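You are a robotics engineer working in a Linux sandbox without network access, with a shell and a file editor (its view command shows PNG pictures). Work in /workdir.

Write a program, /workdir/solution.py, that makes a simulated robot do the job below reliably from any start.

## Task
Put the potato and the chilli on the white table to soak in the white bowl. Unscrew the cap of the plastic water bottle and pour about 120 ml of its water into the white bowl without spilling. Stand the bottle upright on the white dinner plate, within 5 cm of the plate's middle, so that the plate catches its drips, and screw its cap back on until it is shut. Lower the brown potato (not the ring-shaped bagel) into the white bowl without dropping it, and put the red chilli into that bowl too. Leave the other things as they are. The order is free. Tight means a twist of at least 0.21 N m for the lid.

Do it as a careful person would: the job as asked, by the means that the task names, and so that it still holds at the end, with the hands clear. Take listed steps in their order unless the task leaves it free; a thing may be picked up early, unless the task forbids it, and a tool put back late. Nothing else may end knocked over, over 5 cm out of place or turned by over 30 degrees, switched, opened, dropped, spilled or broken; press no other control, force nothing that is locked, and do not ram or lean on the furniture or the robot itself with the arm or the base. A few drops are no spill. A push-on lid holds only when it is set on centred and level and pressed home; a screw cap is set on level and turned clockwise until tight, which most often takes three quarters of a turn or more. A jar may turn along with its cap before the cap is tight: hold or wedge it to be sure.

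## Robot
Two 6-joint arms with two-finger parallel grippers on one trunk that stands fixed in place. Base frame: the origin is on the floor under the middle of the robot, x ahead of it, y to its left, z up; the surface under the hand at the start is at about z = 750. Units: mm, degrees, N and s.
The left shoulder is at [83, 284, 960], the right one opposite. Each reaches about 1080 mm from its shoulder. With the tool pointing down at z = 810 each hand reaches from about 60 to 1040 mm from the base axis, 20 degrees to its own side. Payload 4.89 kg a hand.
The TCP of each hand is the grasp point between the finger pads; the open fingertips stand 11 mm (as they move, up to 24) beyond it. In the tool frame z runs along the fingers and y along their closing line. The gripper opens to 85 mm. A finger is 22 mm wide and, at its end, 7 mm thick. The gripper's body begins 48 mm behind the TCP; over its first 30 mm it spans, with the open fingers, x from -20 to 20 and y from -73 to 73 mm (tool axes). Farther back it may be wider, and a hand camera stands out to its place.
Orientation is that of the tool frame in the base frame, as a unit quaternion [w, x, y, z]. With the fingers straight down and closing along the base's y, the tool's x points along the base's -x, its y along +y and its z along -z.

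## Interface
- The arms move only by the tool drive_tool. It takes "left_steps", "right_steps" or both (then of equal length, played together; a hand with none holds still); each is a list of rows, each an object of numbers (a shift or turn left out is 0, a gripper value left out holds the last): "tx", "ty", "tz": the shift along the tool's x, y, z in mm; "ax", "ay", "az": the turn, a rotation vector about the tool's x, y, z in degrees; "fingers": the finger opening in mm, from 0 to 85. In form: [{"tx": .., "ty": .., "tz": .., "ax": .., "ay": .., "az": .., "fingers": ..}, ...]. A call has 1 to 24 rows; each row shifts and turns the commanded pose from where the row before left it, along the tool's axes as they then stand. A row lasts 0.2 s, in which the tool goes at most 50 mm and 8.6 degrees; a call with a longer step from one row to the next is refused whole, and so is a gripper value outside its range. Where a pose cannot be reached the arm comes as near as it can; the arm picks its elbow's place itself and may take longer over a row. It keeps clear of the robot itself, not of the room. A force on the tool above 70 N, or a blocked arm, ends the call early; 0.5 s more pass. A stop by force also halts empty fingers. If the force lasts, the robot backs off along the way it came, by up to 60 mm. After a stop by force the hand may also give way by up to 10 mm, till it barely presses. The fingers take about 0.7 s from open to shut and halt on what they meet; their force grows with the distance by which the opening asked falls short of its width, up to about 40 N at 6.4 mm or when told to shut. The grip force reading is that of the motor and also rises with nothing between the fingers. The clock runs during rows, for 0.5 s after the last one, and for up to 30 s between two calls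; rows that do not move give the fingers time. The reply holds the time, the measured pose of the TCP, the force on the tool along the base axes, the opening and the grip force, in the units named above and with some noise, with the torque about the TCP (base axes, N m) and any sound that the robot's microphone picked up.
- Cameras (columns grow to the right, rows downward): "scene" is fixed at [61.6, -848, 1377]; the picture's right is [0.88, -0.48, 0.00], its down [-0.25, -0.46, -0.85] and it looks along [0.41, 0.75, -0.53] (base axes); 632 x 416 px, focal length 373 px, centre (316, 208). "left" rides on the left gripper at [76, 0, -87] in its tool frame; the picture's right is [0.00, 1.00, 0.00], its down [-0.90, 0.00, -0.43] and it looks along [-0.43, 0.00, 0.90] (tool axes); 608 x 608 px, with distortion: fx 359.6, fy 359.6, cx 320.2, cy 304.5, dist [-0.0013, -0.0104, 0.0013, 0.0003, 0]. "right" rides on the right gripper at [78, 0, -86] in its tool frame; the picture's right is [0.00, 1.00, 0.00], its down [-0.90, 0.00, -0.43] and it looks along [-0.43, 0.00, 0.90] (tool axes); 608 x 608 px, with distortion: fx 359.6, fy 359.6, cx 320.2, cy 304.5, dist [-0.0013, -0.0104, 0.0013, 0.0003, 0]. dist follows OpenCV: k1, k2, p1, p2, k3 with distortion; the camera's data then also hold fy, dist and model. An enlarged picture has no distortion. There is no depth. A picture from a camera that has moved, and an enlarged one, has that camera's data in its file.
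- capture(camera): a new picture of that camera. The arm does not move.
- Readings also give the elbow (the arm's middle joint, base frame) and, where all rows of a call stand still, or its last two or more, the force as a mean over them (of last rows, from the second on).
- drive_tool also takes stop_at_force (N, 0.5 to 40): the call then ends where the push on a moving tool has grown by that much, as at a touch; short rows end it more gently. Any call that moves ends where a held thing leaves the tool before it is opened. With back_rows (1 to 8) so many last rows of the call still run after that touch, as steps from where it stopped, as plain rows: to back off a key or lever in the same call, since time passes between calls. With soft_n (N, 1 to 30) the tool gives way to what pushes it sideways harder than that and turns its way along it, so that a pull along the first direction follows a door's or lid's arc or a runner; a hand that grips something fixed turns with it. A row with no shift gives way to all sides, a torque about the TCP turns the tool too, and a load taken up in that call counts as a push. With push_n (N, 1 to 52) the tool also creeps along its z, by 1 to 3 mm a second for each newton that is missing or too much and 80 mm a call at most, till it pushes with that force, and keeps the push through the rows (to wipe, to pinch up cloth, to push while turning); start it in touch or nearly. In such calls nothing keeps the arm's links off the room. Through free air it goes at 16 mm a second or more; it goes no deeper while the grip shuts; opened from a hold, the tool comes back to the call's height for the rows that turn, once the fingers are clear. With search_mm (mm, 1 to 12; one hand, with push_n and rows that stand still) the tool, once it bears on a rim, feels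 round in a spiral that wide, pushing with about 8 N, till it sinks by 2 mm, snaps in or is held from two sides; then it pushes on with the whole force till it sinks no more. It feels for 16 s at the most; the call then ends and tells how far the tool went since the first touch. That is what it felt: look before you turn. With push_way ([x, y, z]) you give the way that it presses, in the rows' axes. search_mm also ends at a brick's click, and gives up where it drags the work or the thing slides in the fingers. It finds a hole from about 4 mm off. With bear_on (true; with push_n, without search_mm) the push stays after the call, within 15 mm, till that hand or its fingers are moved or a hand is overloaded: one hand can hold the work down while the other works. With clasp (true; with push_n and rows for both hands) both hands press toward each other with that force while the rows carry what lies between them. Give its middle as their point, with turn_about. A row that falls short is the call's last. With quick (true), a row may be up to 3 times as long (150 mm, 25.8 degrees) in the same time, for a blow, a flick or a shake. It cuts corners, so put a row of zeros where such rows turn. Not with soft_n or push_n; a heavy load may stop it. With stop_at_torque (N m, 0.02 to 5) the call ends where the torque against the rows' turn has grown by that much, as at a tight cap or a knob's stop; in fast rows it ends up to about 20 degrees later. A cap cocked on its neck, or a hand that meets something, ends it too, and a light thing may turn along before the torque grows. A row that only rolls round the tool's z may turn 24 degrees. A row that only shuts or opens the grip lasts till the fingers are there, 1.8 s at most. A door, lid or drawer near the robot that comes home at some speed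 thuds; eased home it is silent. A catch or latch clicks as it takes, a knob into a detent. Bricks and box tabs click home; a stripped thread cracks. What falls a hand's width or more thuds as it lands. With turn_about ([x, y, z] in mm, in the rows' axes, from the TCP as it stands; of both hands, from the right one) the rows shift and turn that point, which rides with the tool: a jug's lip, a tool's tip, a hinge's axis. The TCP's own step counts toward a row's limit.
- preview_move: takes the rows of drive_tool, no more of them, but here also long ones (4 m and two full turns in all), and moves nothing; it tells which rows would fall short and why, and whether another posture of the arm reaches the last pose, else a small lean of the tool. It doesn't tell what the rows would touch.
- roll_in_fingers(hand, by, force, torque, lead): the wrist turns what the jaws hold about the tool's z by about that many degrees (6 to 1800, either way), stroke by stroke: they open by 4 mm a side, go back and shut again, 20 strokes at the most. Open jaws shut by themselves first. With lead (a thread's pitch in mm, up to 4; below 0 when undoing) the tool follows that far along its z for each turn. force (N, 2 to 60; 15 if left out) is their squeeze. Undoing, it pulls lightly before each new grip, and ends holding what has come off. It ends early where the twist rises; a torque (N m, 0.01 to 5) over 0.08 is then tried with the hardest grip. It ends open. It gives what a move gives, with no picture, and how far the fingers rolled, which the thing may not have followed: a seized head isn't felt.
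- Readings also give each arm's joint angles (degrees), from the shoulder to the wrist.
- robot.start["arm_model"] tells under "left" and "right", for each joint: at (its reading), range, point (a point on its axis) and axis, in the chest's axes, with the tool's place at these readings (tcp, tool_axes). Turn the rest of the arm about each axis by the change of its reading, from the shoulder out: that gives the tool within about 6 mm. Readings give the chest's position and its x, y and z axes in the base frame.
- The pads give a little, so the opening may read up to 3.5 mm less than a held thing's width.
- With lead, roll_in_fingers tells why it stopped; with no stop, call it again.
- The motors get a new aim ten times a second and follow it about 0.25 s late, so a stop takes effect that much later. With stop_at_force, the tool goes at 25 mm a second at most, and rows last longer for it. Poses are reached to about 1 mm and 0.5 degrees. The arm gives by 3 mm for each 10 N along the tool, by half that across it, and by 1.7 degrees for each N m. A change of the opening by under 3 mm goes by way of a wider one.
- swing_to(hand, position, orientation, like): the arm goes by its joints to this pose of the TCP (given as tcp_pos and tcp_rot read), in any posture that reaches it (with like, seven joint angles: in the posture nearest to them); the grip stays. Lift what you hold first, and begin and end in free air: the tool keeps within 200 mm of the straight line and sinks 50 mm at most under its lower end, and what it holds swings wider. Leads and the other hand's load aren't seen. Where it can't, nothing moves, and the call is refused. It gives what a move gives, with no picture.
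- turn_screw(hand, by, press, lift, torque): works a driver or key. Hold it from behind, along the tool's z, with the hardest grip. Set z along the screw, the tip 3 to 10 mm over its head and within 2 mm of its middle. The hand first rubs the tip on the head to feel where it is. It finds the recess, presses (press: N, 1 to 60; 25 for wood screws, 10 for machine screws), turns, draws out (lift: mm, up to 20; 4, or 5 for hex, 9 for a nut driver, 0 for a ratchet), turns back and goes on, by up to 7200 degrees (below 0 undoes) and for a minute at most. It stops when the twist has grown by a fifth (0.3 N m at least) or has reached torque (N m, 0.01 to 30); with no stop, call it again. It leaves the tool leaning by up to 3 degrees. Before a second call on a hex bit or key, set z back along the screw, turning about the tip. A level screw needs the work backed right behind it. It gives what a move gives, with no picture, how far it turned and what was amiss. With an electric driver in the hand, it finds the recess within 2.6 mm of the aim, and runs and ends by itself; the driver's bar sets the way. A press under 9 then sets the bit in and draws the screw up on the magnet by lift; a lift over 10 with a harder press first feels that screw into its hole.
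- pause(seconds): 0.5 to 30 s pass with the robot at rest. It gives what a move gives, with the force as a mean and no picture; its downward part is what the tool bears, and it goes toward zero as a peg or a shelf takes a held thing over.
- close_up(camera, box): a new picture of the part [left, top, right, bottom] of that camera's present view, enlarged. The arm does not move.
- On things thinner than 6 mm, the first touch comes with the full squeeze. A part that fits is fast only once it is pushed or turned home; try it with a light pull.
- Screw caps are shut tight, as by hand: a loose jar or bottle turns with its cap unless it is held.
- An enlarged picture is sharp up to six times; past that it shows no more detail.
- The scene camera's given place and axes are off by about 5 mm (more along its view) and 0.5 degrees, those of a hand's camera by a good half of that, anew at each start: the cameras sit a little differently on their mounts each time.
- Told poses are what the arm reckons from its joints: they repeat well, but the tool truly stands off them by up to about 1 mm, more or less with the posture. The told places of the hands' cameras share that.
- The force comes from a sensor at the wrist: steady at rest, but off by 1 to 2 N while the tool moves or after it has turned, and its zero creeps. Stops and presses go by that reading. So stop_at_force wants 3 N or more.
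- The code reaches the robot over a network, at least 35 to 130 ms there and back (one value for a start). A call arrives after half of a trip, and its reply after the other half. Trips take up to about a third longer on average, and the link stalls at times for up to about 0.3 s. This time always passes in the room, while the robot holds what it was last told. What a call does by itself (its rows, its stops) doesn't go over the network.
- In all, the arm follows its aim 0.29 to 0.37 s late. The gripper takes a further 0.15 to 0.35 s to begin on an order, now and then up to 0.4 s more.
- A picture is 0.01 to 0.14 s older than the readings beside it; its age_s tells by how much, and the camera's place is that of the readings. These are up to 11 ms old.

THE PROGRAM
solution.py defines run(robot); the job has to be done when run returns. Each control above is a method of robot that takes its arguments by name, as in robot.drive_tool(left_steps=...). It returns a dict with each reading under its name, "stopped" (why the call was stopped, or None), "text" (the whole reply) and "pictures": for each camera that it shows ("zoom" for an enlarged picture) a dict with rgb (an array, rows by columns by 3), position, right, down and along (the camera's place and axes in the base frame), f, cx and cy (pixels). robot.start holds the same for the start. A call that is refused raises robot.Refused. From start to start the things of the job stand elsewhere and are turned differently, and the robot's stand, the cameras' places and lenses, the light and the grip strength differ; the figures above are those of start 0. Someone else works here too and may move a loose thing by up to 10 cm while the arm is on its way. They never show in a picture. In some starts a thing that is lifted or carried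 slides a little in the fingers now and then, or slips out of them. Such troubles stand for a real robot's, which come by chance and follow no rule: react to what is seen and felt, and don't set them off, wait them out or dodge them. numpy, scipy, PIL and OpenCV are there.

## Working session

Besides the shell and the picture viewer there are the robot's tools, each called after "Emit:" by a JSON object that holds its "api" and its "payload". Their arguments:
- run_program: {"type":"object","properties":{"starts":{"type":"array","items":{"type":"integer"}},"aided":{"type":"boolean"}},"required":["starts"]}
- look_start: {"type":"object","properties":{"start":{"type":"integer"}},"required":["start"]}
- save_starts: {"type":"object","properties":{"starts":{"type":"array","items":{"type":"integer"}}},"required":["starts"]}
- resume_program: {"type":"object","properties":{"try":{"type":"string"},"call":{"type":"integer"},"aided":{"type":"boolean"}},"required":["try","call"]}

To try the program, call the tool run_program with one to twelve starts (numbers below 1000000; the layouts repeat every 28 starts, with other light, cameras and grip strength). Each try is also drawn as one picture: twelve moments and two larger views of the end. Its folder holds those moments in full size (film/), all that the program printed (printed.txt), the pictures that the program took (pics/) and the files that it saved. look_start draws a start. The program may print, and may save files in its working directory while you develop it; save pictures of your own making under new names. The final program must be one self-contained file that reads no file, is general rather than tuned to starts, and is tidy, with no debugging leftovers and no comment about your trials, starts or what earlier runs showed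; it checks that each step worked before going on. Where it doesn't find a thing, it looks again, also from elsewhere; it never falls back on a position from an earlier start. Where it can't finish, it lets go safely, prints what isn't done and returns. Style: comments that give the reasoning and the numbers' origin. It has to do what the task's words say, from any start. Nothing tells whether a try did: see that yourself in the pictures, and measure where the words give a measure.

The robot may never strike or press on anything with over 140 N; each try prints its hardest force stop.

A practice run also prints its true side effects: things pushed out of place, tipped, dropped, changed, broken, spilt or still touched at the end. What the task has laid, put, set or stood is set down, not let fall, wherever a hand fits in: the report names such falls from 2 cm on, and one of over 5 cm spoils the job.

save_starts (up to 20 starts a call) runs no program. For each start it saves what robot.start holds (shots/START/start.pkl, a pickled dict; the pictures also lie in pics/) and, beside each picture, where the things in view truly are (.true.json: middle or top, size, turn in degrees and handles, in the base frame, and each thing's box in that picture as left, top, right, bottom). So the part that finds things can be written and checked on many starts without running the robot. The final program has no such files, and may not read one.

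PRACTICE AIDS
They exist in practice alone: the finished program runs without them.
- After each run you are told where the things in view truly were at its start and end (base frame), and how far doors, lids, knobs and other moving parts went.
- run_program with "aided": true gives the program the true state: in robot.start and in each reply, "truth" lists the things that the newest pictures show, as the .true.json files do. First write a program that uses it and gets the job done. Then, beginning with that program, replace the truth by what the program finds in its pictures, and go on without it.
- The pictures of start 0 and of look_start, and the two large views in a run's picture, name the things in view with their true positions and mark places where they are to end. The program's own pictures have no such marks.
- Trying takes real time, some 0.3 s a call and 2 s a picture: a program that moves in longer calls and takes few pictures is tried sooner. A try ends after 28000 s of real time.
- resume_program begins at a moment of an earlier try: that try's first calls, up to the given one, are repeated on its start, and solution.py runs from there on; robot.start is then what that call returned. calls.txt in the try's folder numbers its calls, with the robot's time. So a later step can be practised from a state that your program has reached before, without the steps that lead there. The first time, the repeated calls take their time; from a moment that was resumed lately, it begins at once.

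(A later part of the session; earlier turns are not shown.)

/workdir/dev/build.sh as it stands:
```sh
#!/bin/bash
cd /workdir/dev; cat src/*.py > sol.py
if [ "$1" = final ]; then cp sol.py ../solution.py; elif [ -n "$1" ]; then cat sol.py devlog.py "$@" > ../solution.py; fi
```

```bash
cd /workdir/dev && cat src/7_* ; cat devlog.py
```

```text
# ---------------------------------------------------------------------------------------------
# Two arms at one table: getting somewhere, and finding things
# ---------------------------------------------------------------------------------------------
# Places (x, y to the hand's own side, height) and leans from which the hands survey the table.
# The first round covers all that is within reach; the others look from elsewhere.
SURVEY = (((400, 250, 570, 0), (720, 250, 550, 8)),
          ((300, 480, 540, -5), (650, 520, 520, 15), (800, 80, 470, 20)),
          ((550, 60, 450, 5), (330, 130, 450, -10), (520, 380, 430, 5)))


class Workplace:
    def __init__(self, robot):
        self.link = Link(robot)
        self.arms = [Arm(self.link, side) for side in SIDES]
        self.table = Table()
        self.plan = Planner(self.table)
        self.doubted = {}                  # by name: the place at which a glance last missed a thing

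    def partner(self, arm):
        return self.arms[1 - self.arms.index(arm)]

    def body(self, arm, postures=None):
        """Balls over the arm as it stands, or over all that it sweeps in these postures."""
        return np.concatenate([self.plan.body(arm.side, each.joints, arm.width, arm.load)[0]
                               for each in postures or [arm.posture]])

    def route(self, arm, goal, others):
        return self.plan.route(arm.side, arm.posture, goal, opening=arm.width, load=arm.load, others=others)

    def travel(self, arm, route):
        """Follow a route. Returns False if it turns the wrist over and the robot won't do so there."""
        up, across, down = ([each.pose for each in leg] for leg in route)
        # At 150 mm/s the water stays well below the neck.
        pace = dict(step=30.0, spin=6.0) if arm.holds == "bottle" else {}
        if wrist_of(route[0][0].joints) == wrist_of(route[2][0].joints):
            stopped = arm.follow(up + across + down, **pace)
        else:
            try:
                stopped = arm.follow(up) or arm.swing(route[2][0]) or arm.follow(down)
            except NotAllowed:
                return False
        if stopped or np.linalg.norm(arm.pose.point - down[-1].point) > 8:
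            raise Trouble(f"the {arm.side} arm did not get through: {stopped or 'it fell short'}")
        return True

    def go(self, arm, goal, then=()):
        """Bring the arm to a posture. The other one first makes way for that and what follows."""
        partner = self.partner(arm)
        fixed = partner.holds == "bottle"
        for detour in (False, True):
            if detour:                                               # go round by a waiting place
                self.park(arm, self.body(partner), goal if fixed else None)
            route = None
            if fixed or gap(self.body(arm, [goal, *then]), self.body(partner)) > 40:
                route = self.route(arm, goal, self.body(partner))
            if not (route or fixed):
                route = self.route(arm, goal, None)
                if route and not self.park(partner, self.body(arm, [*itertools.chain(*route), *then])):
                    route = None
            if route and self.travel(arm, route):
                return
        raise Trouble(f"there is no free way for the {arm.side} arm")

    def go_to_any(self, arm, choices):
        """Go to the cheapest of these postures to which there is a way; tells if there was one."""
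        others = self.body(self.partner(arm))
        for choice in sorted(choices, key=arm.effort):
            route = self.route(arm, choice.postures[0], others)
            if route and self.travel(arm, route):
                return True
        return False

    def park(self, arm, others, toward=None):
        """Go to a waiting place clear of the others (balls), with a way on toward a posture."""
        surroundings = dict(opening=arm.width, load=arm.load, others=others)
        parks = [park for park in self.plan.parks(arm.side, **surroundings)
                 if toward is None or self.plan.route(arm.side, park.postures[0], toward, **surroundings)]
        return self.go_to_any(arm, parks)

    def clear_hands(self):
        """Bring both hands to waiting places, the upper one first."""
        for arm in sorted(self.arms, key=lambda arm: -arm.pose.point[2]):
            self.park(arm, self.body(self.partner(arm)))

    def photo(self, arm, picture=None, past_partner=True):
        """A picture from that hand. With past_partner, what the other arm may hide is left out."""
        picture = picture or self.link.call("capture", camera=arm.side)["pictures"][arm.side]
        in_the_way = list(self.body(self.partner(arm))) if past_partner else []
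        if arm.holds != "bottle":
            in_the_way += list(placed(arm.load, arm.pose))
        return Photo(picture, arm.pose, arm.width, arm.mount_error, in_the_way)

    def locate(self, name, photos, grid):
        """Note where the pictures show a thing; tells whether they do."""
        places = self.table.places
        if name in RIMS:
            found = find_rim(photos, grid, name, places.get(name))
        else:
            found = (name in SIZES and "bowl" in places and find_in_bowl(photos, places["bowl"], name)
                     or find_by_colour(photos, grid, name))
        if found:
            self.table.put(name, found.place, None if name not in SIZES else
                           vegetable_balls(name, found.footprint, self.table.floor(found.place)))
        return found is not None

    def survey_round(self, spots):
        """Pictures by each arm from these spots. An arm that is busy with a load stays where it is."""
        photos = {arm: [] for arm in self.arms if arm.holds in (None, "cap")}
        for (x, y, height, lean), arm in itertools.product(spots, photos):
            goal = posture(arm.side, Pose(MIRROR[arm.side] @ above((x, -y), height), pointing_down(0, lean)), 1)
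            others = self.body(self.partner(arm))
            if len(photos) == 2:
                self.go(arm, goal)
            elif gap(self.body(arm, [goal]), others) < 40 or not self.go_to_any(arm, [Choice(0, [goal])]):
                continue
            photos[arm].append(self.photo(arm))
        return photos

    def first_survey(self):
        """Find the cameras' true places, the things of the job and the clutter."""
        start = {arm: self.photo(arm, self.link.robot.start["pictures"][arm.side]) for arm in self.arms}
        photos = []
        for arm, taken in self.survey_round(SURVEY[0]).items():
            taken.append(start[arm])
            arm.mount_error = mount_error(taken)
            for photo in taken:
                photo.origin = photo.origin + arm.mount_error @ photo.axes
            photos += taken
        missing = [name for name in ("plate", "bowl", "bottle", "potato", "chilli")
                   if not self.locate(name, photos, Grid.workspace(2.0))]
        grid = Grid.workspace(8.0)
        self.table.cells = grid.places[find_table(photos, grid)]
        self.table.set_clutter(find_clutter(photos, self.table.cells, self.table.known_balls()))
        self.search(missing, SURVEY[1:])

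    def search(self, names, rounds=SURVEY):
        """Look over the whole table until these things are found; tells whether they were."""
        for spots in rounds:
            if names:
                photos = list(itertools.chain(*self.survey_round(spots).values()))
                names = [name for name in names
                         if not (photos and self.locate(name, photos, Grid.workspace(2.0)))]
        return not names

    def place_of(self, name):
        if name not in self.table.places and not self.search([name]):
            raise Trouble(f"the {name} was not found")
        return self.table.places[name]

    def watch(self, arm, middle, radius, past, not_from):
        """Bring the arm to where it sees a circle, clear of the other one in the postures past."""
        views = self.plan.viewpoints(arm.side, middle, radius, arm.width, arm.load,
                                     self.body(self.partner(arm), past))
        return self.go_to_any(arm, [view for view in views if all(
            np.linalg.norm(view.postures[0].pose.point - point) > 100 for point in not_from)])

    def glance(self, arm, name):
        """Look for a thing near its place, from where the hand is; tells whether it is seen."""
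        reach = 150 + RIMS.get(name, (40,))[0]                       # it may have been moved by 100 mm
        grid = Grid.around(self.table.places[name], reach, 1.5 if name in RIMS else 1.0)
        return self.locate(name, [self.photo(arm)], grid)

    def still_there(self, arm, name, limit=10.0):
        """Whether a glance finds that a thing has stayed put. One that is not seen is doubted once;
        if a proper look then finds it at the same place, it was only hidden."""
        before = self.table.places[name]
        if self.glance(arm, name):
            return apart(before, self.table.places[name]) < limit
        earlier, self.doubted[name] = self.doubted.get(name), before
        return earlier is not None and apart(earlier, before) < limit

    def look_again(self, arm, name, past=None):
        """Go and take a proper look at a thing; returns how far it lies from where it was thought to be."""
        before, tried = self.place_of(name), []
        radius = PLATE_RADIUS if name == "plate" else BOWL_RADIUS
        point = above(before, CAP_TOP if name == "bottle" else 30)
        while len(tried) < 3 and self.watch(arm, point, radius, past, tried):
            if self.glance(arm, name):
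                return apart(before, self.table.places[name])
            tried.append(arm.pose.point)
        if not self.search([name]):
            raise Trouble(f"the {name} is no longer to be seen")
        return apart(before, self.table.places[name])




# ======== development logging (not part of the final program)
import time as _time, pickle as _pickle, traceback as _tb, functools as _ft
np.set_printoptions(precision=1, suppress=True, linewidth=200)
_L = dict(n=0, depth=0, t0=_time.time(), photos={}, truth={}, lines=[])
def _log(*a):
    with open('log.txt', 'a') as f: print(' ' * _L['depth'] + ' '.join(map(str, a)), file=f)
def _short(x):
    if isinstance(x, Sighting): return f'{x.place} {x.score:.2f}'
    if isinstance(x, Choice): return f'Choice({x.cost:.0f} {_short(x.postures[-1].pose)} {x.detail})'
    if isinstance(x, Posture): return _short(x.pose)
    if isinstance(x, Pose): return f'{x.point} z{np.round(x.axes[:,2]*100).astype(int)} y{bearing(x.axes[:,1]):.0f}'
    if isinstance(x, Arm): return x.side
    if isinstance(x, (float, np.floating)): return f'{x:.1f}'
    if isinstance(x, np.ndarray): return str(x) if x.size < 7 else '.'
    if isinstance(x, tuple) and len(x) < 4: return '(' + ', '.join(map(_short, x)) + ')'
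    if x is None or isinstance(x, (bool, int, str, np.bool_)): return str(x)
    return '.'
_call = Link.call
def _logged(self, control, **k):
    r = _call(self, control, **k); _L['n'] += 1; R = self.readings
    h = k.get('hand') or k.get('camera') or ('left' if 'left_steps' in k else 'right' if 'right_steps' in k else _L.get('h', 'left')); _L['h'] = h
    rows = k.get(h + '_steps') or []
    opt = {a: b for a, b in k.items() if not a.endswith('steps') and a not in ('hand', 'camera', 'position', 'orientation', 'like')}
    s = f"#{_L['n']} {control[:5]} {h[0]}{len(rows) or ''} t{R['clock']:.0f} w{_time.time()-_L['t0']:.0f}"
    if control != 'capture' and h != 'scene':
        s += f" p{np.array(R[h+'_tcp_pos'])} F{np.array(R[h+'_ft_force'])} g{R[h+'_grip_width']}/{R[h+'_finger_force']} {opt or ''}"
        if r.get('stopped'): s += ' STOP ' + r['stopped'][:150]
        if control == 'roll_in_fingers' or 'search_mm' in k: s += ' ' + str([l for l in r['text'].split('\n') if not l.startswith(('left', 'right', 'chest', 'clock', 'stopped'))])
        else: s += ''.join(' TXT ' + l for l in r['text'].split('\n') if l and not l.startswith(('left_', 'right_', 'left joints', 'right joints', 'chest', 'clock', 'stopped')))
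    for t in r.get('truth') or []:
        if control == 'capture' and t['name'] in ('still water bottle', 'cereal bowl', 'dinner plate', 'potato', 'chilli', 'lid'):
            v = np.array([*t['centre'], t.get('tilt', 0)]); old = _L['truth'].get(t['name'])
            if old is None or abs(old - v).max() > 1.5: _L['truth'][t['name']] = v; s += f" [{t['name'].split()[-1]} {' '.join(f'{q:.0f}' for q in v)} y{t['yaw']:.0f}]"
    _log(s); return r
Link.call = _logged
def _wrap(f, name, enter):
    @_ft.wraps(f)
    def g(*a, **k):
        if enter: _log('>', name, *[s for s in map(_short, a) if s != '.']); _L['depth'] += 1
        try: r = f(*a, **k)
        except Exception as e: _log('!!', name, repr(e)); raise
        finally: _L['depth'] -= enter
        if not enter or _short(r) not in ('None', '.'): _log('=', name, *([x for x in a if isinstance(x, str)] if not enter else []), _short(r))
        return r
    return g
for _n in ('mount_error', 'find_cap_top', 'find_cap_gap', 'find_in_bowl', 'find_ring', 'find_water_level', 'find_held_cap', 'share_seen'):
    if _n in globals(): globals()[_n] = _wrap(globals()[_n], _n, False)
Workplace_locate = Workplace.locate
def _locate(self, name, *a, **k):
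    r = Workplace_locate(self, name, *a, **k); _log('= locate', name, self.table.places[name] if r else None); return r
Workplace.locate = _locate
for _c in [c for c in list(globals().values()) if isinstance(c, type) and (c is Workplace or c.__name__.endswith(('Job', 'Hand')))]:
    for _n, _f in list(vars(_c).items()):
        if type(_f).__name__ == 'function' and _n not in ('__init__', 'partner', 'body', 'route', 'travel', 'photo', 'locate', 'place_of', 'load_at', 'undone', 'go_to_any', 'see_held_bottle', 'survey_round'):
            setattr(_c, _n, _wrap(_f, _n, True))
_photo = Workplace.photo
def _ph(self, arm, *a, **k):
    p = _photo(self, arm, *a, **k); _L['work'] = self
    _L['photos'][(_L['n'], arm.side)] = (tuple(p.pose), p.opening, arm.mount_error, np.array(p.in_the_way, np.float32)); return p
Workplace.photo = _ph
_run = run
def run(robot):
    _L['t0'] = _time.time()
    try: _run(robot)
    except Exception: print(_tb.format_exc()[-700:]); _log(_tb.format_exc())
    t = _L['work'].table
    _pickle.dump(dict(photos=_L['photos'], clutter=t.clutter.astype(np.float32), cells=t.cells.astype(np.float32)), open('meta.pkl', 'wb'))
    print(f"calls {_L['n']} wall {_time.time()-_L['t0']:.0f}", *[l.strip() for l in open('log.txt') if '= water_left' in l])
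```

```bash
cd /workdir/dev && cat src/8_*
```

```text
# ---------------------------------------------------------------------------------------------
# The water
# ---------------------------------------------------------------------------------------------
HELD_CAP = np.array([(*(9 * way[:2]), 16, 9) for way in circle(8)])                 # tool frame
RING_IN_HAND = np.array([RING_HEIGHT - GRIP_HEIGHT, 0.0, 0.0])
NEAR_MIDDLE = 43.0                         # the 50 mm asked, less what the cameras may be off
THREAD_PITCH = 3.0
TIGHT = 0.40                               # N m: well over the 0.21 asked, and less than the holder resists
POUR_TOLERANCE = 7.0
# Half a degree of tilt makes 10 ml, so the first pour stops short and shows how far the tilt is off.
# It leaves enough for the second one to run as a steady stream.
FIRST_POUR = 92.0
POUR_RATE, POUR_HOLD = 2.5, 3.0            # degrees/s and s: the stream stays under 25 ml/s


class WaterJob:
    def __init__(self, work):
        self.work, self.table, self.plan = work, work.table, work.plan
        self.holder = self.capper = None
        self.grip = None                   # the Choice by which the bottle was taken
        self.ring = RING_IN_HAND           # where the holder's camera last saw the seal ring
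        self.foot = None                   # the height at which the held bottle stands, if it does
        self.origin = None                 # where it was taken from
        self.over_ring = np.zeros(3)       # from the ring, as the holder sees it, to the capper's TCP
        self.shut_gap = None               # between the ring and the cap, before that was first turned
        self.full = None                   # the ml in the bottle before the pour
        self.poured = 0.0
        self.capped = self.shut = True
        self.on_plate = False

    def undone(self):
        return ", ".join(what for what, done in (
            (f"pouring the water ({self.poured:.0f} ml are in the bowl)", self.enough_poured),
            ("shutting the bottle", self.shut), ("standing it on the plate", self.on_plate)) if not done)

    @property
    def enough_poured(self):
        return self.poured > POUR_ML - POUR_TOLERANCE

    def do(self):
        """The cap is taken off and put on at the same spot, so that the arms' errors cancel."""
        if self.holder and not self.holder.holds and self.holder.width < 70:
            self.free_slipped_bottle()
        if self.undone() and not (self.holder and self.holder.holds):
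            self.take_bottle()
        if not (self.capped or self.capper.holds):
            attempt(self.fetch_cap)
        if not self.enough_poured:
            if self.capped:
                self.stand_bottle(for_cap=True)
                self.unscrew()
            self.pour()
        self.put_away()
        self.work.clear_hands()
        self.check_stand()

    def put_away(self):
        if not self.shut:
            self.stand_bottle(for_cap=True)
            if self.capped:                                          # it went on askew: begin anew
                self.unscrew()
            elif not self.capper.holds:
                self.fetch_cap()
            self.screw_on()
        if not self.on_plate:
            self.stand_bottle(for_cap=False)
        if self.holder.holds:
            self.release_bottle()

    def check_stand(self):
        """With the hands clear, see that the bottle stands near the plate's middle."""
        self.work.look_again(self.capper, "plate")
        self.on_plate = apart(self.work.place_of("bottle"), self.table.places["plate"]) < NEAR_MIDDLE
        if not self.on_plate:
            raise Trouble("the bottle is off the plate's middle")

    def give_up(self):
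        """Leave the bottle standing, shut and on the plate if that can be, and the cap beside it."""
        if self.holder is None:
            return
        if self.holder.holds and attempt(self.put_away) and self.holder.holds:
            if not self.on_plate and attempt(partial(self.stand_bottle, for_cap=False)):
                self.work.go(self.holder, self.grip.postures[-1])
                self.set_bottle_down(self.grip.postures[3].pose)
            self.release_bottle()
        if self.capper.holds:
            spots = self.table.places["plate"] + 110 * circle(6)[:, :2]
            if self.work.go_to_any(self.capper, [grip for spot in spots for grip in
                                                 self.plan.loose_cap_grips(self.capper.side, spot)]):
                self.capper.shift(-(CAP_HOVER + 5) * UP, step=3, stop_at_force=4)
                self.capper.let_go(45)
                self.capper.shift(CAP_HOVER * UP)

    def choose_hands(self):
        for name in ("plate", "bowl", "bottle"):
            self.work.place_of(name)
        plans = [(arm, self.plan.holder_plan(arm.side, wrist))
                 for arm in self.work.arms if not arm.holds for wrist in (-1, 1)]
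        plans = [(arm, grip) for arm, grip in plans if grip]
        if not plans:
            raise Trouble("no hand reaches the bottle, the bowl and the plate")
        self.holder, self.grip = min(plans, key=lambda plan: plan[1].cost + 0.2 * plan[0].effort(plan[1]))
        self.capper = self.work.partner(self.holder)

    def see_standing_bottle(self):
        """Note where the holder's camera sees the bottle; returns how far that is from the plan."""
        ring, pose = find_ring(self.work.photo(self.holder)), self.holder.pose
        if ring is None:
            return None
        self.table.put("bottle", pose.point + pose.axes @ ring)
        return apart(self.table.places["bottle"], self.grip.postures[3].pose.point)

    def take_bottle(self):
        for _ in range(6):
            self.choose_hands()
            holder = self.holder
            self.work.go(holder, self.grip.postures[0], then=self.grip.postures)
            if not self.work.still_there(holder, "bottle", 20):
                self.work.look_again(self.capper, "bottle")
                continue
            holder.follow([self.grip.postures[1].pose], step=25)
            off = self.see_standing_bottle()
            # The open fingers pass the bottle with 10 mm to spare, so look once more just before.
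            for short in (45.0, 0.0):
                if off is not None and off < 15:
                    at = Pose(np.append(self.table.places["bottle"], holder.aim.point[2]), holder.aim.axes)
                    holder.follow([backed_off(at, 45), backed_off(at, short)], step=14)
                    off = self.see_standing_bottle()
            if off is not None and apart(self.table.places["bottle"], holder.pose.point) < 7:
                self.origin = self.table.places["bottle"]
                self.close_on_bottle(self.table.floor(self.origin))
                return
            holder.follow([self.grip.postures[1].pose], step=20)
            if off is None:
                self.work.look_again(self.capper, "bottle")
        raise Trouble("the bottle could not be taken")

    def close_on_bottle(self, foot):
        if not 55 < self.holder.grip(0) < 70:
            self.holder.let_go()
            raise Trouble("the fingers did not shut on the bottle")
        self.holder.take("bottle", HELD_BOTTLE)
        self.table.remove("bottle")
        self.foot = foot

    def see_held_bottle(self):
        """Note how the bottle sits in the hand, in case it has slid; returns the picture."""
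        photo = self.work.photo(self.holder)
        ring = find_ring(photo)
        if ring is not None and np.linalg.norm(ring - RING_IN_HAND) < 30:
            self.ring = ring
        return photo

    def stand_bottle(self, for_cap):
        """Stand the bottle on the plate, or where both hands reach if the cap is to be worked."""
        holder = self.holder
        for _ in range(4):
            stands = (self.plan.cap_stands(holder.side, holder.wrist, self.origin) if for_cap
                      else self.plan.plate_stands(holder.side, holder.wrist))
            stand = cheapest(stands, key=holder.effort)
            if stand is None:
                raise Trouble("there is no place within reach to stand the bottle")
            over, down = stand.postures[:2]
            self.foot, self.on_plate = None, False
            self.work.go(holder, over, then=[down])
            if self.table.floor(down.pose.point) > 0:
                if self.work.look_again(self.capper, "plate", past=[over, down]) > 12:
                    continue
                holder.follow([shifted(down.pose, 45 * UP)], step=20)
                if not self.work.still_there(self.capper, "plate"):
                    continue
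            self.set_bottle_down(down.pose)
            return
        raise Trouble("the plate does not stay in one place")

    def set_bottle_down(self, spot):
        """Lower the bottle until it stands, and take it anew, so that it is upright in the hand."""
        holder = self.holder
        self.see_held_bottle()
        sunk = max(RING_IN_HAND[0] - self.ring[0], 0)
        holder.follow([shifted(spot, (6 + sunk) * UP)], step=20)
        if not holder.follow([shifted(spot, -8 * UP)], step=1.2, stop_at_force=4):
            raise Trouble("the bottle did not come to stand")
        holder.let_go(76)
        holder.follow([spot], step=5)
        self.see_held_bottle()
        if abs(self.ring[2]) > 2:
            holder.shift(self.ring[2] * spot.axes[:, 2], step=5)
        self.close_on_bottle(self.table.floor(spot.point))
        self.see_held_bottle()
        self.on_plate = apart(holder.pose.point, self.table.places["plate"]) < NEAR_MIDDLE

    def release_bottle(self):
        holder = self.holder
        self.table.put("bottle", holder.pose.point)
        holder.let_go()
        self.foot = None
        holder.follow([backed_off(holder.aim, STAND_OFF)], step=20)
        if self.see_standing_bottle() is None:
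            self.work.look_again(self.capper, "bottle")

    def free_slipped_bottle(self):
        """The fingers may have caught the bottle by its neck: it has to stand before they open."""
        holder = self.holder
        self.on_plate = False
        if holder.width > 10:
            holder.follow([Pose(above(holder.aim.point, GRIP_HEIGHT), holder.aim.axes)],
                          step=3, stop_at_force=4)
        self.release_bottle()

    def bring_capper(self, roll):
        """Bring the capper over the standing bottle; returns the point at which it grips the cap."""
        pose = self.holder.pose
        point = above(pose.point + pose.axes @ self.ring, self.foot + CAP_GRIP) + self.over_ring
        hover = self.plan.cap_posture(self.capper.side, point + CAP_HOVER * UP, roll)
        if hover is None:
            raise Trouble("the second hand does not reach the cap")
        self.work.go(self.capper, hover)
        return point

    def cap_gap(self):
        return find_cap_gap(self.see_held_bottle(), self.ring)

    def come_down_on_cap(self, point):
        """Bring the open capper down to about that point, correcting twice by the cap's outline."""
        capper, top = self.capper, point[2] - TABLE - CAP_GRIP + CAP_TOP
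        for rise in (30, 0):
            middle = find_cap_top(self.work.photo(capper, past_partner=False), point, top)
            if middle is not None and apart(middle, point) < 15:
                point = np.append(middle, point[2])
            capper.follow([Pose(point + rise * UP, capper.aim.axes)], step=15, fingers=48)

    def fetch_cap(self):
        """Pick the cap up from where it fell."""
        capper = self.capper
        capper.grip(OPEN)
        place = self.work.place_of("cap")
        self.table.remove("cap")
        if not self.work.go_to_any(capper, self.plan.loose_cap_grips(capper.side, place)):
            raise Trouble("the fallen cap is out of reach")
        self.come_down_on_cap(capper.aim.point - CAP_HOVER * UP)
        if abs(capper.grip(20) - 2 * CAP_RADIUS) < 3:
            capper.take("cap", HELD_CAP)
        else:
            capper.grip(48)
        capper.shift(CAP_HOVER * UP, step=15)
        if not capper.holds:
            raise Trouble("the fallen cap could not be gripped")

    def unscrew(self):
        capper = self.capper
        if self.shut_gap is None:
            self.shut_gap = self.cap_gap()
        told = self.bring_capper(0)
        self.come_down_on_cap(told)
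        self.shut = False
        for _ in range(3):
            reply = capper.roll(by=-720, force=40, torque=1.5, lead=-THREAD_PITCH)
            if "come off" in (reply["stopped"] or ""):
                break
        else:
            raise Trouble(f"the cap did not come off: {reply['stopped']}")
        # The two arms disagree by a mm or two. Here the cap is right over the neck: note by how much.
        self.over_ring = self.over_ring + (capper.pose.point - told) * (1, 1, 0)
        capper.take("cap", HELD_CAP)
        self.capped = False
        capper.follow([shifted(capper.aim, 15 * UP)], step=4)
        capper.follow([shifted(capper.aim, 50 * UP)], step=20)
        self.capped = self.cap_gap() < self.shut_gap + 2
        if self.capped:
            raise Trouble("the cap is still on the bottle")

    def water_left(self):
        """The ml in the bottle, which is upright in the hand."""
        for _ in range(3):
            photo, pose = self.see_held_bottle(), self.holder.pose
            foot = pose.point + pose.axes[:, 0] * (self.ring[0] - RING_HEIGHT)
            level = find_water_level(photo, Pose(foot, pose.axes[:, [1, 2, 0]]))
            if level is not None:
                return water_volume(level)
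            self.work.link.call("pause", seconds=1)                  # let the surface settle
        raise Trouble("the water's level is not to be seen")

    def pour(self):
        """Pour, measure and top up. What a pour fell short by tells how far the tilt is off."""
        left, extra = self.water_left(), 0.0
        self.full = self.full or left
        self.poured = self.full - left
        for _ in range(5):
            if self.enough_poured:
                return
            # A call holds still for 0.5 s after its last row, and the arm is 0.3 s late.
            needed = partial(tilt_that_pours, left, rate=POUR_RATE, hold=POUR_HOLD + 0.8)
            tilt = needed((POUR_ML if self.poured > 10 else FIRST_POUR) - self.poured) + extra
            if self.tip(self.get_ready_to_pour(), tilt_that_keeps(left) - 3, tilt):
                before, left = left, self.water_left()
                self.poured = self.full - left
                off = tilt - needed(max(before - left, 1))
                extra += min(0.7 * (off - extra), 3)                 # a part of the error is chance
        raise Trouble("the water does not run")

    @property
    def mouth(self):
        return self.ring + (MOUTH_HEIGHT - RING_HEIGHT, 0, 0)

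    def get_ready_to_pour(self):
        """Bring the upright bottle beside the bowl, and the capper to where it watches the bowl."""
        for _ in range(4):
            choice = cheapest(self.plan.pours(self.holder.side, self.holder.wrist, self.mouth),
                              key=self.holder.effort)
            if choice is None:
                raise Trouble("there is no room to pour")
            self.foot, self.on_plate = None, False
            self.work.go(self.holder, choice.postures[0], then=choice.postures)
            if self.work.look_again(self.capper, "bowl", past=choice.postures) < 8:
                return choice.detail
        raise Trouble("the bowl does not stay in one place")

    def tip(self, pour, dry_tilt, tilt):
        """Tip briskly while no water runs yet, then slowly about the lip, and come back."""
        holder, bowl = self.holder, self.table.places["bowl"]
        self.see_held_bottle()
        lead_in = pour_lead_in(pour, bowl, dry_tilt - 6, self.mouth)
        # The bowl is checked before the hand sinks below its rim, and before the water runs.
        for first, last in ((0, 4), (4, 5)):
            if (holder.follow(lead_in[first:last], step=25, spin=5)
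                    or not self.work.still_there(self.capper, "bowl")):
                holder.follow(lead_in[last - 2::-1], step=25, spin=5)
                return False
        self.see_held_bottle()
        stopped = (holder.follow([pour_pose(pour, bowl, dry_tilt, self.mouth)], step=5, spin=1.5)
                   or holder.follow([pour_pose(pour, bowl, tilt, self.mouth)], spin=0.2 * POUR_RATE))
        if not stopped:
            self.work.link.call("pause", seconds=POUR_HOLD)
        holder.follow(lead_in[::-1], step=25, spin=5)
        return True

    def screw_on(self):
        capper = self.capper
        for _ in range(4):
            point = self.bring_capper(CAP_WIND)
            self.seat_cap(Pose(point, capper.aim.axes))
            if self.start_thread():
                break
            capper.shift(30 * UP, step=8)
        else:
            raise Trouble("the cap did not take the thread")
        capper.take(None, NOTHING)
        self.capped = True
        for _ in range(3):
            reply = capper.roll(by=540, force=30, torque=TIGHT, lead=THREAD_PITCH)
            if "torque" in (reply["stopped"] or ""):
                break
        else:
            raise Trouble(f"the cap did not get tight: {reply['stopped']}")
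        capper.shift(CAP_HOVER * UP, step=25, fingers=OPEN)
        if self.cap_gap() > self.shut_gap + THREAD_PITCH / 2:
            raise Trouble("the cap is tight, but not down on the neck")
        self.shut = True

    def seat_cap(self, shut):
        """Lower the cap onto the neck. On the thread's start it is 3 to 6 mm above its shut
        place; on the neck's rim it is 9 mm above it, and has to be felt into place."""
        capper = self.capper
        capper.follow([shifted(shut, 40 * UP), shifted(shut, 15 * UP)], step=15)
        capper.follow([shifted(shut, -3 * UP)], step=1, stop_at_force=4)
        if capper.pose.point[2] > shut.point[2] + 6.5:
            capper.drive([{}, {}], push_n=6, search_mm=5)

    def start_thread(self):
        """Give the seated cap most of a turn without letting go; tells whether it then holds."""
        capper = self.capper
        capper.drive([{"az": 10}] * 22, push_n=6, stop_at_torque=0.8)
        seated = capper.aim
        if not capper.shift(8 * UP, step=1, stop_at_force=5):
            return False
        capper.follow([seated], step=2)
        return True
```

```bash
cd /workdir/dev && cat src/9_*; ls /workdir; ls /workdir/dev
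```

```text
# ---------------------------------------------------------------------------------------------
# The potato and the chilli
# ---------------------------------------------------------------------------------------------
RELEASE = {"potato": 9.0, "chilli": 6.0}   # opening by that much frees it and still fits the bowl


class VegetableJob:
    def __init__(self, work, name):
        self.work, self.table, self.plan, self.name = work, work.table, work.plan, name
        self.grip = None

    def undone(self):
        return f"putting the {self.name} into the bowl"

    def do(self):
        for _ in range(5):
            arm = next((arm for arm in self.work.arms if arm.holds == self.name), None)
            if arm is None:
                self.work.place_of("bowl")
                self.work.place_of(self.name)
                if self.table.in_bowl(self.name):
                    return
                arm, self.grip = self.choose_grip()
            try:
                if arm.holds or self.pick(arm):
                    self.lay(arm)
            except Slipped:
                self.table.remove(self.name)
                arm.follow([backed_off(arm.aim, 60)], step=15)
                arm.grip(OPEN)
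        raise Trouble("it kept getting away")

    def load_at(self, pose):
        """The lying thing's balls in the frame of a tool at that pose."""
        balls = self.table.balls[self.name]
        return np.column_stack([(balls[:, :3] - pose.point) @ pose.axes, balls[:, 3]])

    def choose_grip(self):
        """The hand and the grip that cost least, with the best way into the bowl counted in."""
        options, opening = [], SIZES[self.name][1] + RELEASE[self.name]
        for arm in (arm for arm in self.work.arms if not arm.holds):
            rated = []
            for grip in sorted(self.plan.vegetable_grips(arm.side, self.name), key=arm.effort):
                at = grip.postures[-1].pose
                if all(angle_between(at.axes, axes) > 90 for axes in rated):     # like grips fare alike
                    drop = cheapest(self.plan.bowl_drops(arm.side, self.load_at(at), opening, at.axes))
                    if drop:
                        rated.append(at.axes)
                        options.append((arm.effort(grip) + drop.cost, arm, grip))
        if not options:
            raise Trouble(f"no hand reaches the {self.name} and the bowl")
        return min(options, key=lambda option: option[0])[1:]

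    def pick(self, arm):
        """Look from close by, and take the thing if it is still there; tells whether it is held."""
        before = self.table.places[self.name]
        self.work.go(arm, self.grip.postures[0], then=self.grip.postures)
        if not self.work.glance(arm, self.name):
            self.work.look_again(arm, self.name)
            return False
        grip = cheapest(self.plan.vegetable_grips(arm.side, self.name), key=arm.effort)
        if (grip is None or apart(before, self.table.places[self.name]) > 25
                or angle_between(grip.postures[0].pose.axes, arm.aim.axes) > 40):
            return False
        self.grip = grip
        hover, near, at = (each.pose for each in grip.postures)
        arm.follow([between(hover, near, 0.5)], step=25)
        if not self.work.still_there(arm, self.name, 6):
            return False
        arm.follow([near], step=12, fingers=grip.detail)
        arm.follow([at], step=5, stop_at_force=6)
        load, width = self.load_at(arm.pose), SIZES[self.name][1]
        if abs(arm.grip(0) - width) < 0.2 * width + 8:
            arm.take(self.name, load)
            self.table.remove(self.name)
            arm.shift(20 * UP, step=8)
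            arm.follow([hover], step=25)
            return True
        arm.let_go(grip.detail)
        arm.follow([hover], step=25)
        arm.grip(OPEN)
        return False

    def lay(self, arm):
        """Lower the thing until it touches in the bowl, let go, and see whether it lies there."""
        axes_at_grip, opening = self.grip.postures[-1].pose.axes, arm.width + RELEASE[self.name]
        for _ in range(4):
            drop = cheapest(self.plan.bowl_drops(arm.side, arm.load, opening, axes_at_grip),
                            key=arm.effort)
            if drop is None:
                raise Trouble("the bowl is out of reach")
            self.work.go(arm, drop.postures[0], then=drop.postures)
            before = self.table.places["bowl"]
            # The hand's own camera is nearer and shares its errors, but the load may hide too much.
            if not self.work.glance(arm, "bowl"):
                self.work.look_again(self.work.partner(arm), "bowl", past=drop.postures)
            if apart(before, self.table.places["bowl"]) < 10:
                hover, over, down = (shifted(each.pose, (*self.table.places["bowl"] - before, 0))
                                     for each in drop.postures)
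                arm.follow([over], step=20)
                if self.work.still_there(arm, "bowl"):
                    break
        else:
            raise Trouble("the bowl does not stay in one place")
        arm.follow([shifted(down, 35 * UP)], step=12)
        for force in (3, 6):                                         # a light touch high up may be only noise
            if arm.pose.point[2] > down.point[2] + 8:
                arm.follow([shifted(down, -3 * UP)], step=2.5, stop_at_force=force)
        arm.let_go(opening)
        arm.follow([over], step=10)
        arm.follow([hover], step=25, fingers=OPEN)
        photo = self.work.photo(arm)
        for name in ("bowl", self.name):
            self.work.locate(name, [photo], Grid.around(down.point, 190, 1.5))

    def give_up(self):
        """Lay a thing that is still held back where it was taken."""
        for arm in self.work.arms:
            if arm.holds == self.name:
                self.work.go(arm, self.grip.postures[0], then=self.grip.postures)
                arm.follow([self.grip.postures[-1].pose], step=5, stop_at_force=4)
                arm.let_go(self.grip.detail)
                arm.follow([self.grip.postures[0].pose], step=25)


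def attempt(step):
    """Take a step; returns the Trouble that ended it, or None."""
    try:
        step()
    except Trouble as trouble:
        return trouble
    return None


def run(robot):
    work = Workplace(robot)
    trouble = attempt(work.first_survey)
    if trouble:
        print(f"Nothing is done: {trouble}.")
        return
    for job in (WaterJob(work), VegetableJob(work, "potato"), VegetableJob(work, "chilli")):
        # A job goes on from wherever it got to, so it is worth taking up again.
        trouble = attempt(job.do) and attempt(job.do) and attempt(job.do)
        if trouble:
            attempt(job.give_up)
            print(f"Not done: {job.undone()} ({trouble}).")
    attempt(work.clear_hands)
dev
pics
runs
shots
solution.py
start0
view
build.sh
common.py
devlog.py
e1.py
e10.py
e11.py
e12.py
e13.py
e14.py
e15.py
e2.py
e3.py
e4.py
e5.py
e6.py
e7.py
e8.py
e9.py
ed.py
lg.sh
lib0.py
m0.txt
m1.txt
mock.py
rimset.py
sh.py
sheet.py
sol.py
src
src_009
src_011
st.py
t1.py
t2.py
t3.py
t4.py
t5.py
t6.py
tr.py
vegonly.py
```

```bash
cd /workdir/dev && ./build.sh /dev/null && python -c "import ast;ast.parse(open('/workdir/solution.py').read())" && cat st.py lg.sh sh.py | head -80; python -c "
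print([s%28 for s in (200,203,206,209,212,215,218,221,226,229,232,235)])"
```

```text
import sys,re
from common import *
for d in sorted(glob.glob('/workdir/runs/'+sys.argv[1])):
    L=[re.sub(r'\[ +','[',re.sub(' +',' ',l.strip())) for l in open(d+'/log.txt')]; o=d.split('start')[1]
    if sys.argv[2]=='pour':
        w=[float(l.split()[-1]) for l in L if l.startswith('= water_left')]
        for i,l in enumerate(L):
            if l.startswith('> tip'): o+=' '+L[i+1].split()[2]+l[5:]+' '+' '.join(x[12:] for x in L[i:i+8] if 'find_ring' in x)+' '+str([x.split()[2][1:]+':'+x.split()[3] for x in L[i:i+14] if x[0]=='#' and 'captu' not in x]).replace("'",'')
        o+=f' => {[round(w[0]-x) for x in w[1:]]}'
    if sys.argv[2]=='steps':
        import collections
        c=collections.Counter(l.split()[1] for l in L if l.startswith('>'))
        base=dict(choose_hands=1,stand_bottle=2,set_bottle_down=2,look_again=5,tip=2,seat_cap=1,pick=2,lay=2,search=1,do=3,unscrew=1,give_up=0)
        o+=' '+str({k:c[k] for k in base if c[k]!=base[k]})+(' search_mm'*sum('search_mm' in l for l in L))+' '+' '.join(re.findall(r"rolled: (-?\d+)",' '.join(L)))+' '+' | '.join(l[:90] for l in L if 'None' in l and 'find_in_bowl' not in l and l[0]=='=' or l.startswith('!!'))+' '.join(l.split()[0]+l[l.index('TXT'):][:80] for l in L if 'TXT' in l)+' '.join(l.split()[0]+l[l.index('STOP'):][:120] for l in L if 'STOP' in l and not re.search('as much as was asked|come off|twist at the wrist rose to|it sank',l))
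    print(o)
#!/bin/bash
# compact log of a run
cat /workdir/runs/$1/log.txt | sed "s/the force on the tool changed by as much.*/FORCE/; s/stop_at_force/sf/; s/TXT [a-z]* joints allow.*//; s/stopped in row/row/; s/ ([a-z]* hand)//; s/\([^ ]\)  */\1 /g; s/\[ /[/g; s/^ *//" | grep -v "^> \(go\|watch\|park\|search (\|see_standing\|choose_\)\|= watch\|= park\|= see_st"
# sh.py size cols run:ids|word[@x0,y0,x1,y1] ...
import sys
from common import *
size=int(sys.argv[1]); ims=[]
for a in sys.argv[3:]:
    a,_,box=a.partition('@'); runs,ids=a.split(':')
    for run in sorted(os.path.basename(d) for d in glob.glob('/workdir/runs/'+runs)):
        F=files(run)[0]
        if ids[0] in '0123456789': L=eval('['+ids+']')
        elif ids=='last': L=[max(F)]
        else:
            w,_,sl=ids.partition('#'); L=before(run,w); L=[L[i] for i in eval('['+sl+']') if -len(L)<=i<len(L)] if sl else L
        for n in L:
            im=cv2.imread(F[n][0])[...,::-1]
            if box: x0,y0,x1,y1=eval(box); im=im[y0:y1,x0:x1]
            k=size/max(im.shape[:2]); im=cv2.resize(im,None,fx=k,fy=k,interpolation=cv2.INTER_AREA if k<1 else cv2.INTER_CUBIC).copy()
            cv2.putText(im,f"{run.split('start')[1]}#{n}",(3,16),0,0.55,(255,0,0),2); ims.append(im)
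save('s.png',sheet(ims,int(sys.argv[2]))); print(len(ims))
[4, 7, 10, 13, 16, 19, 22, 25, 2, 5, 8, 11]
```

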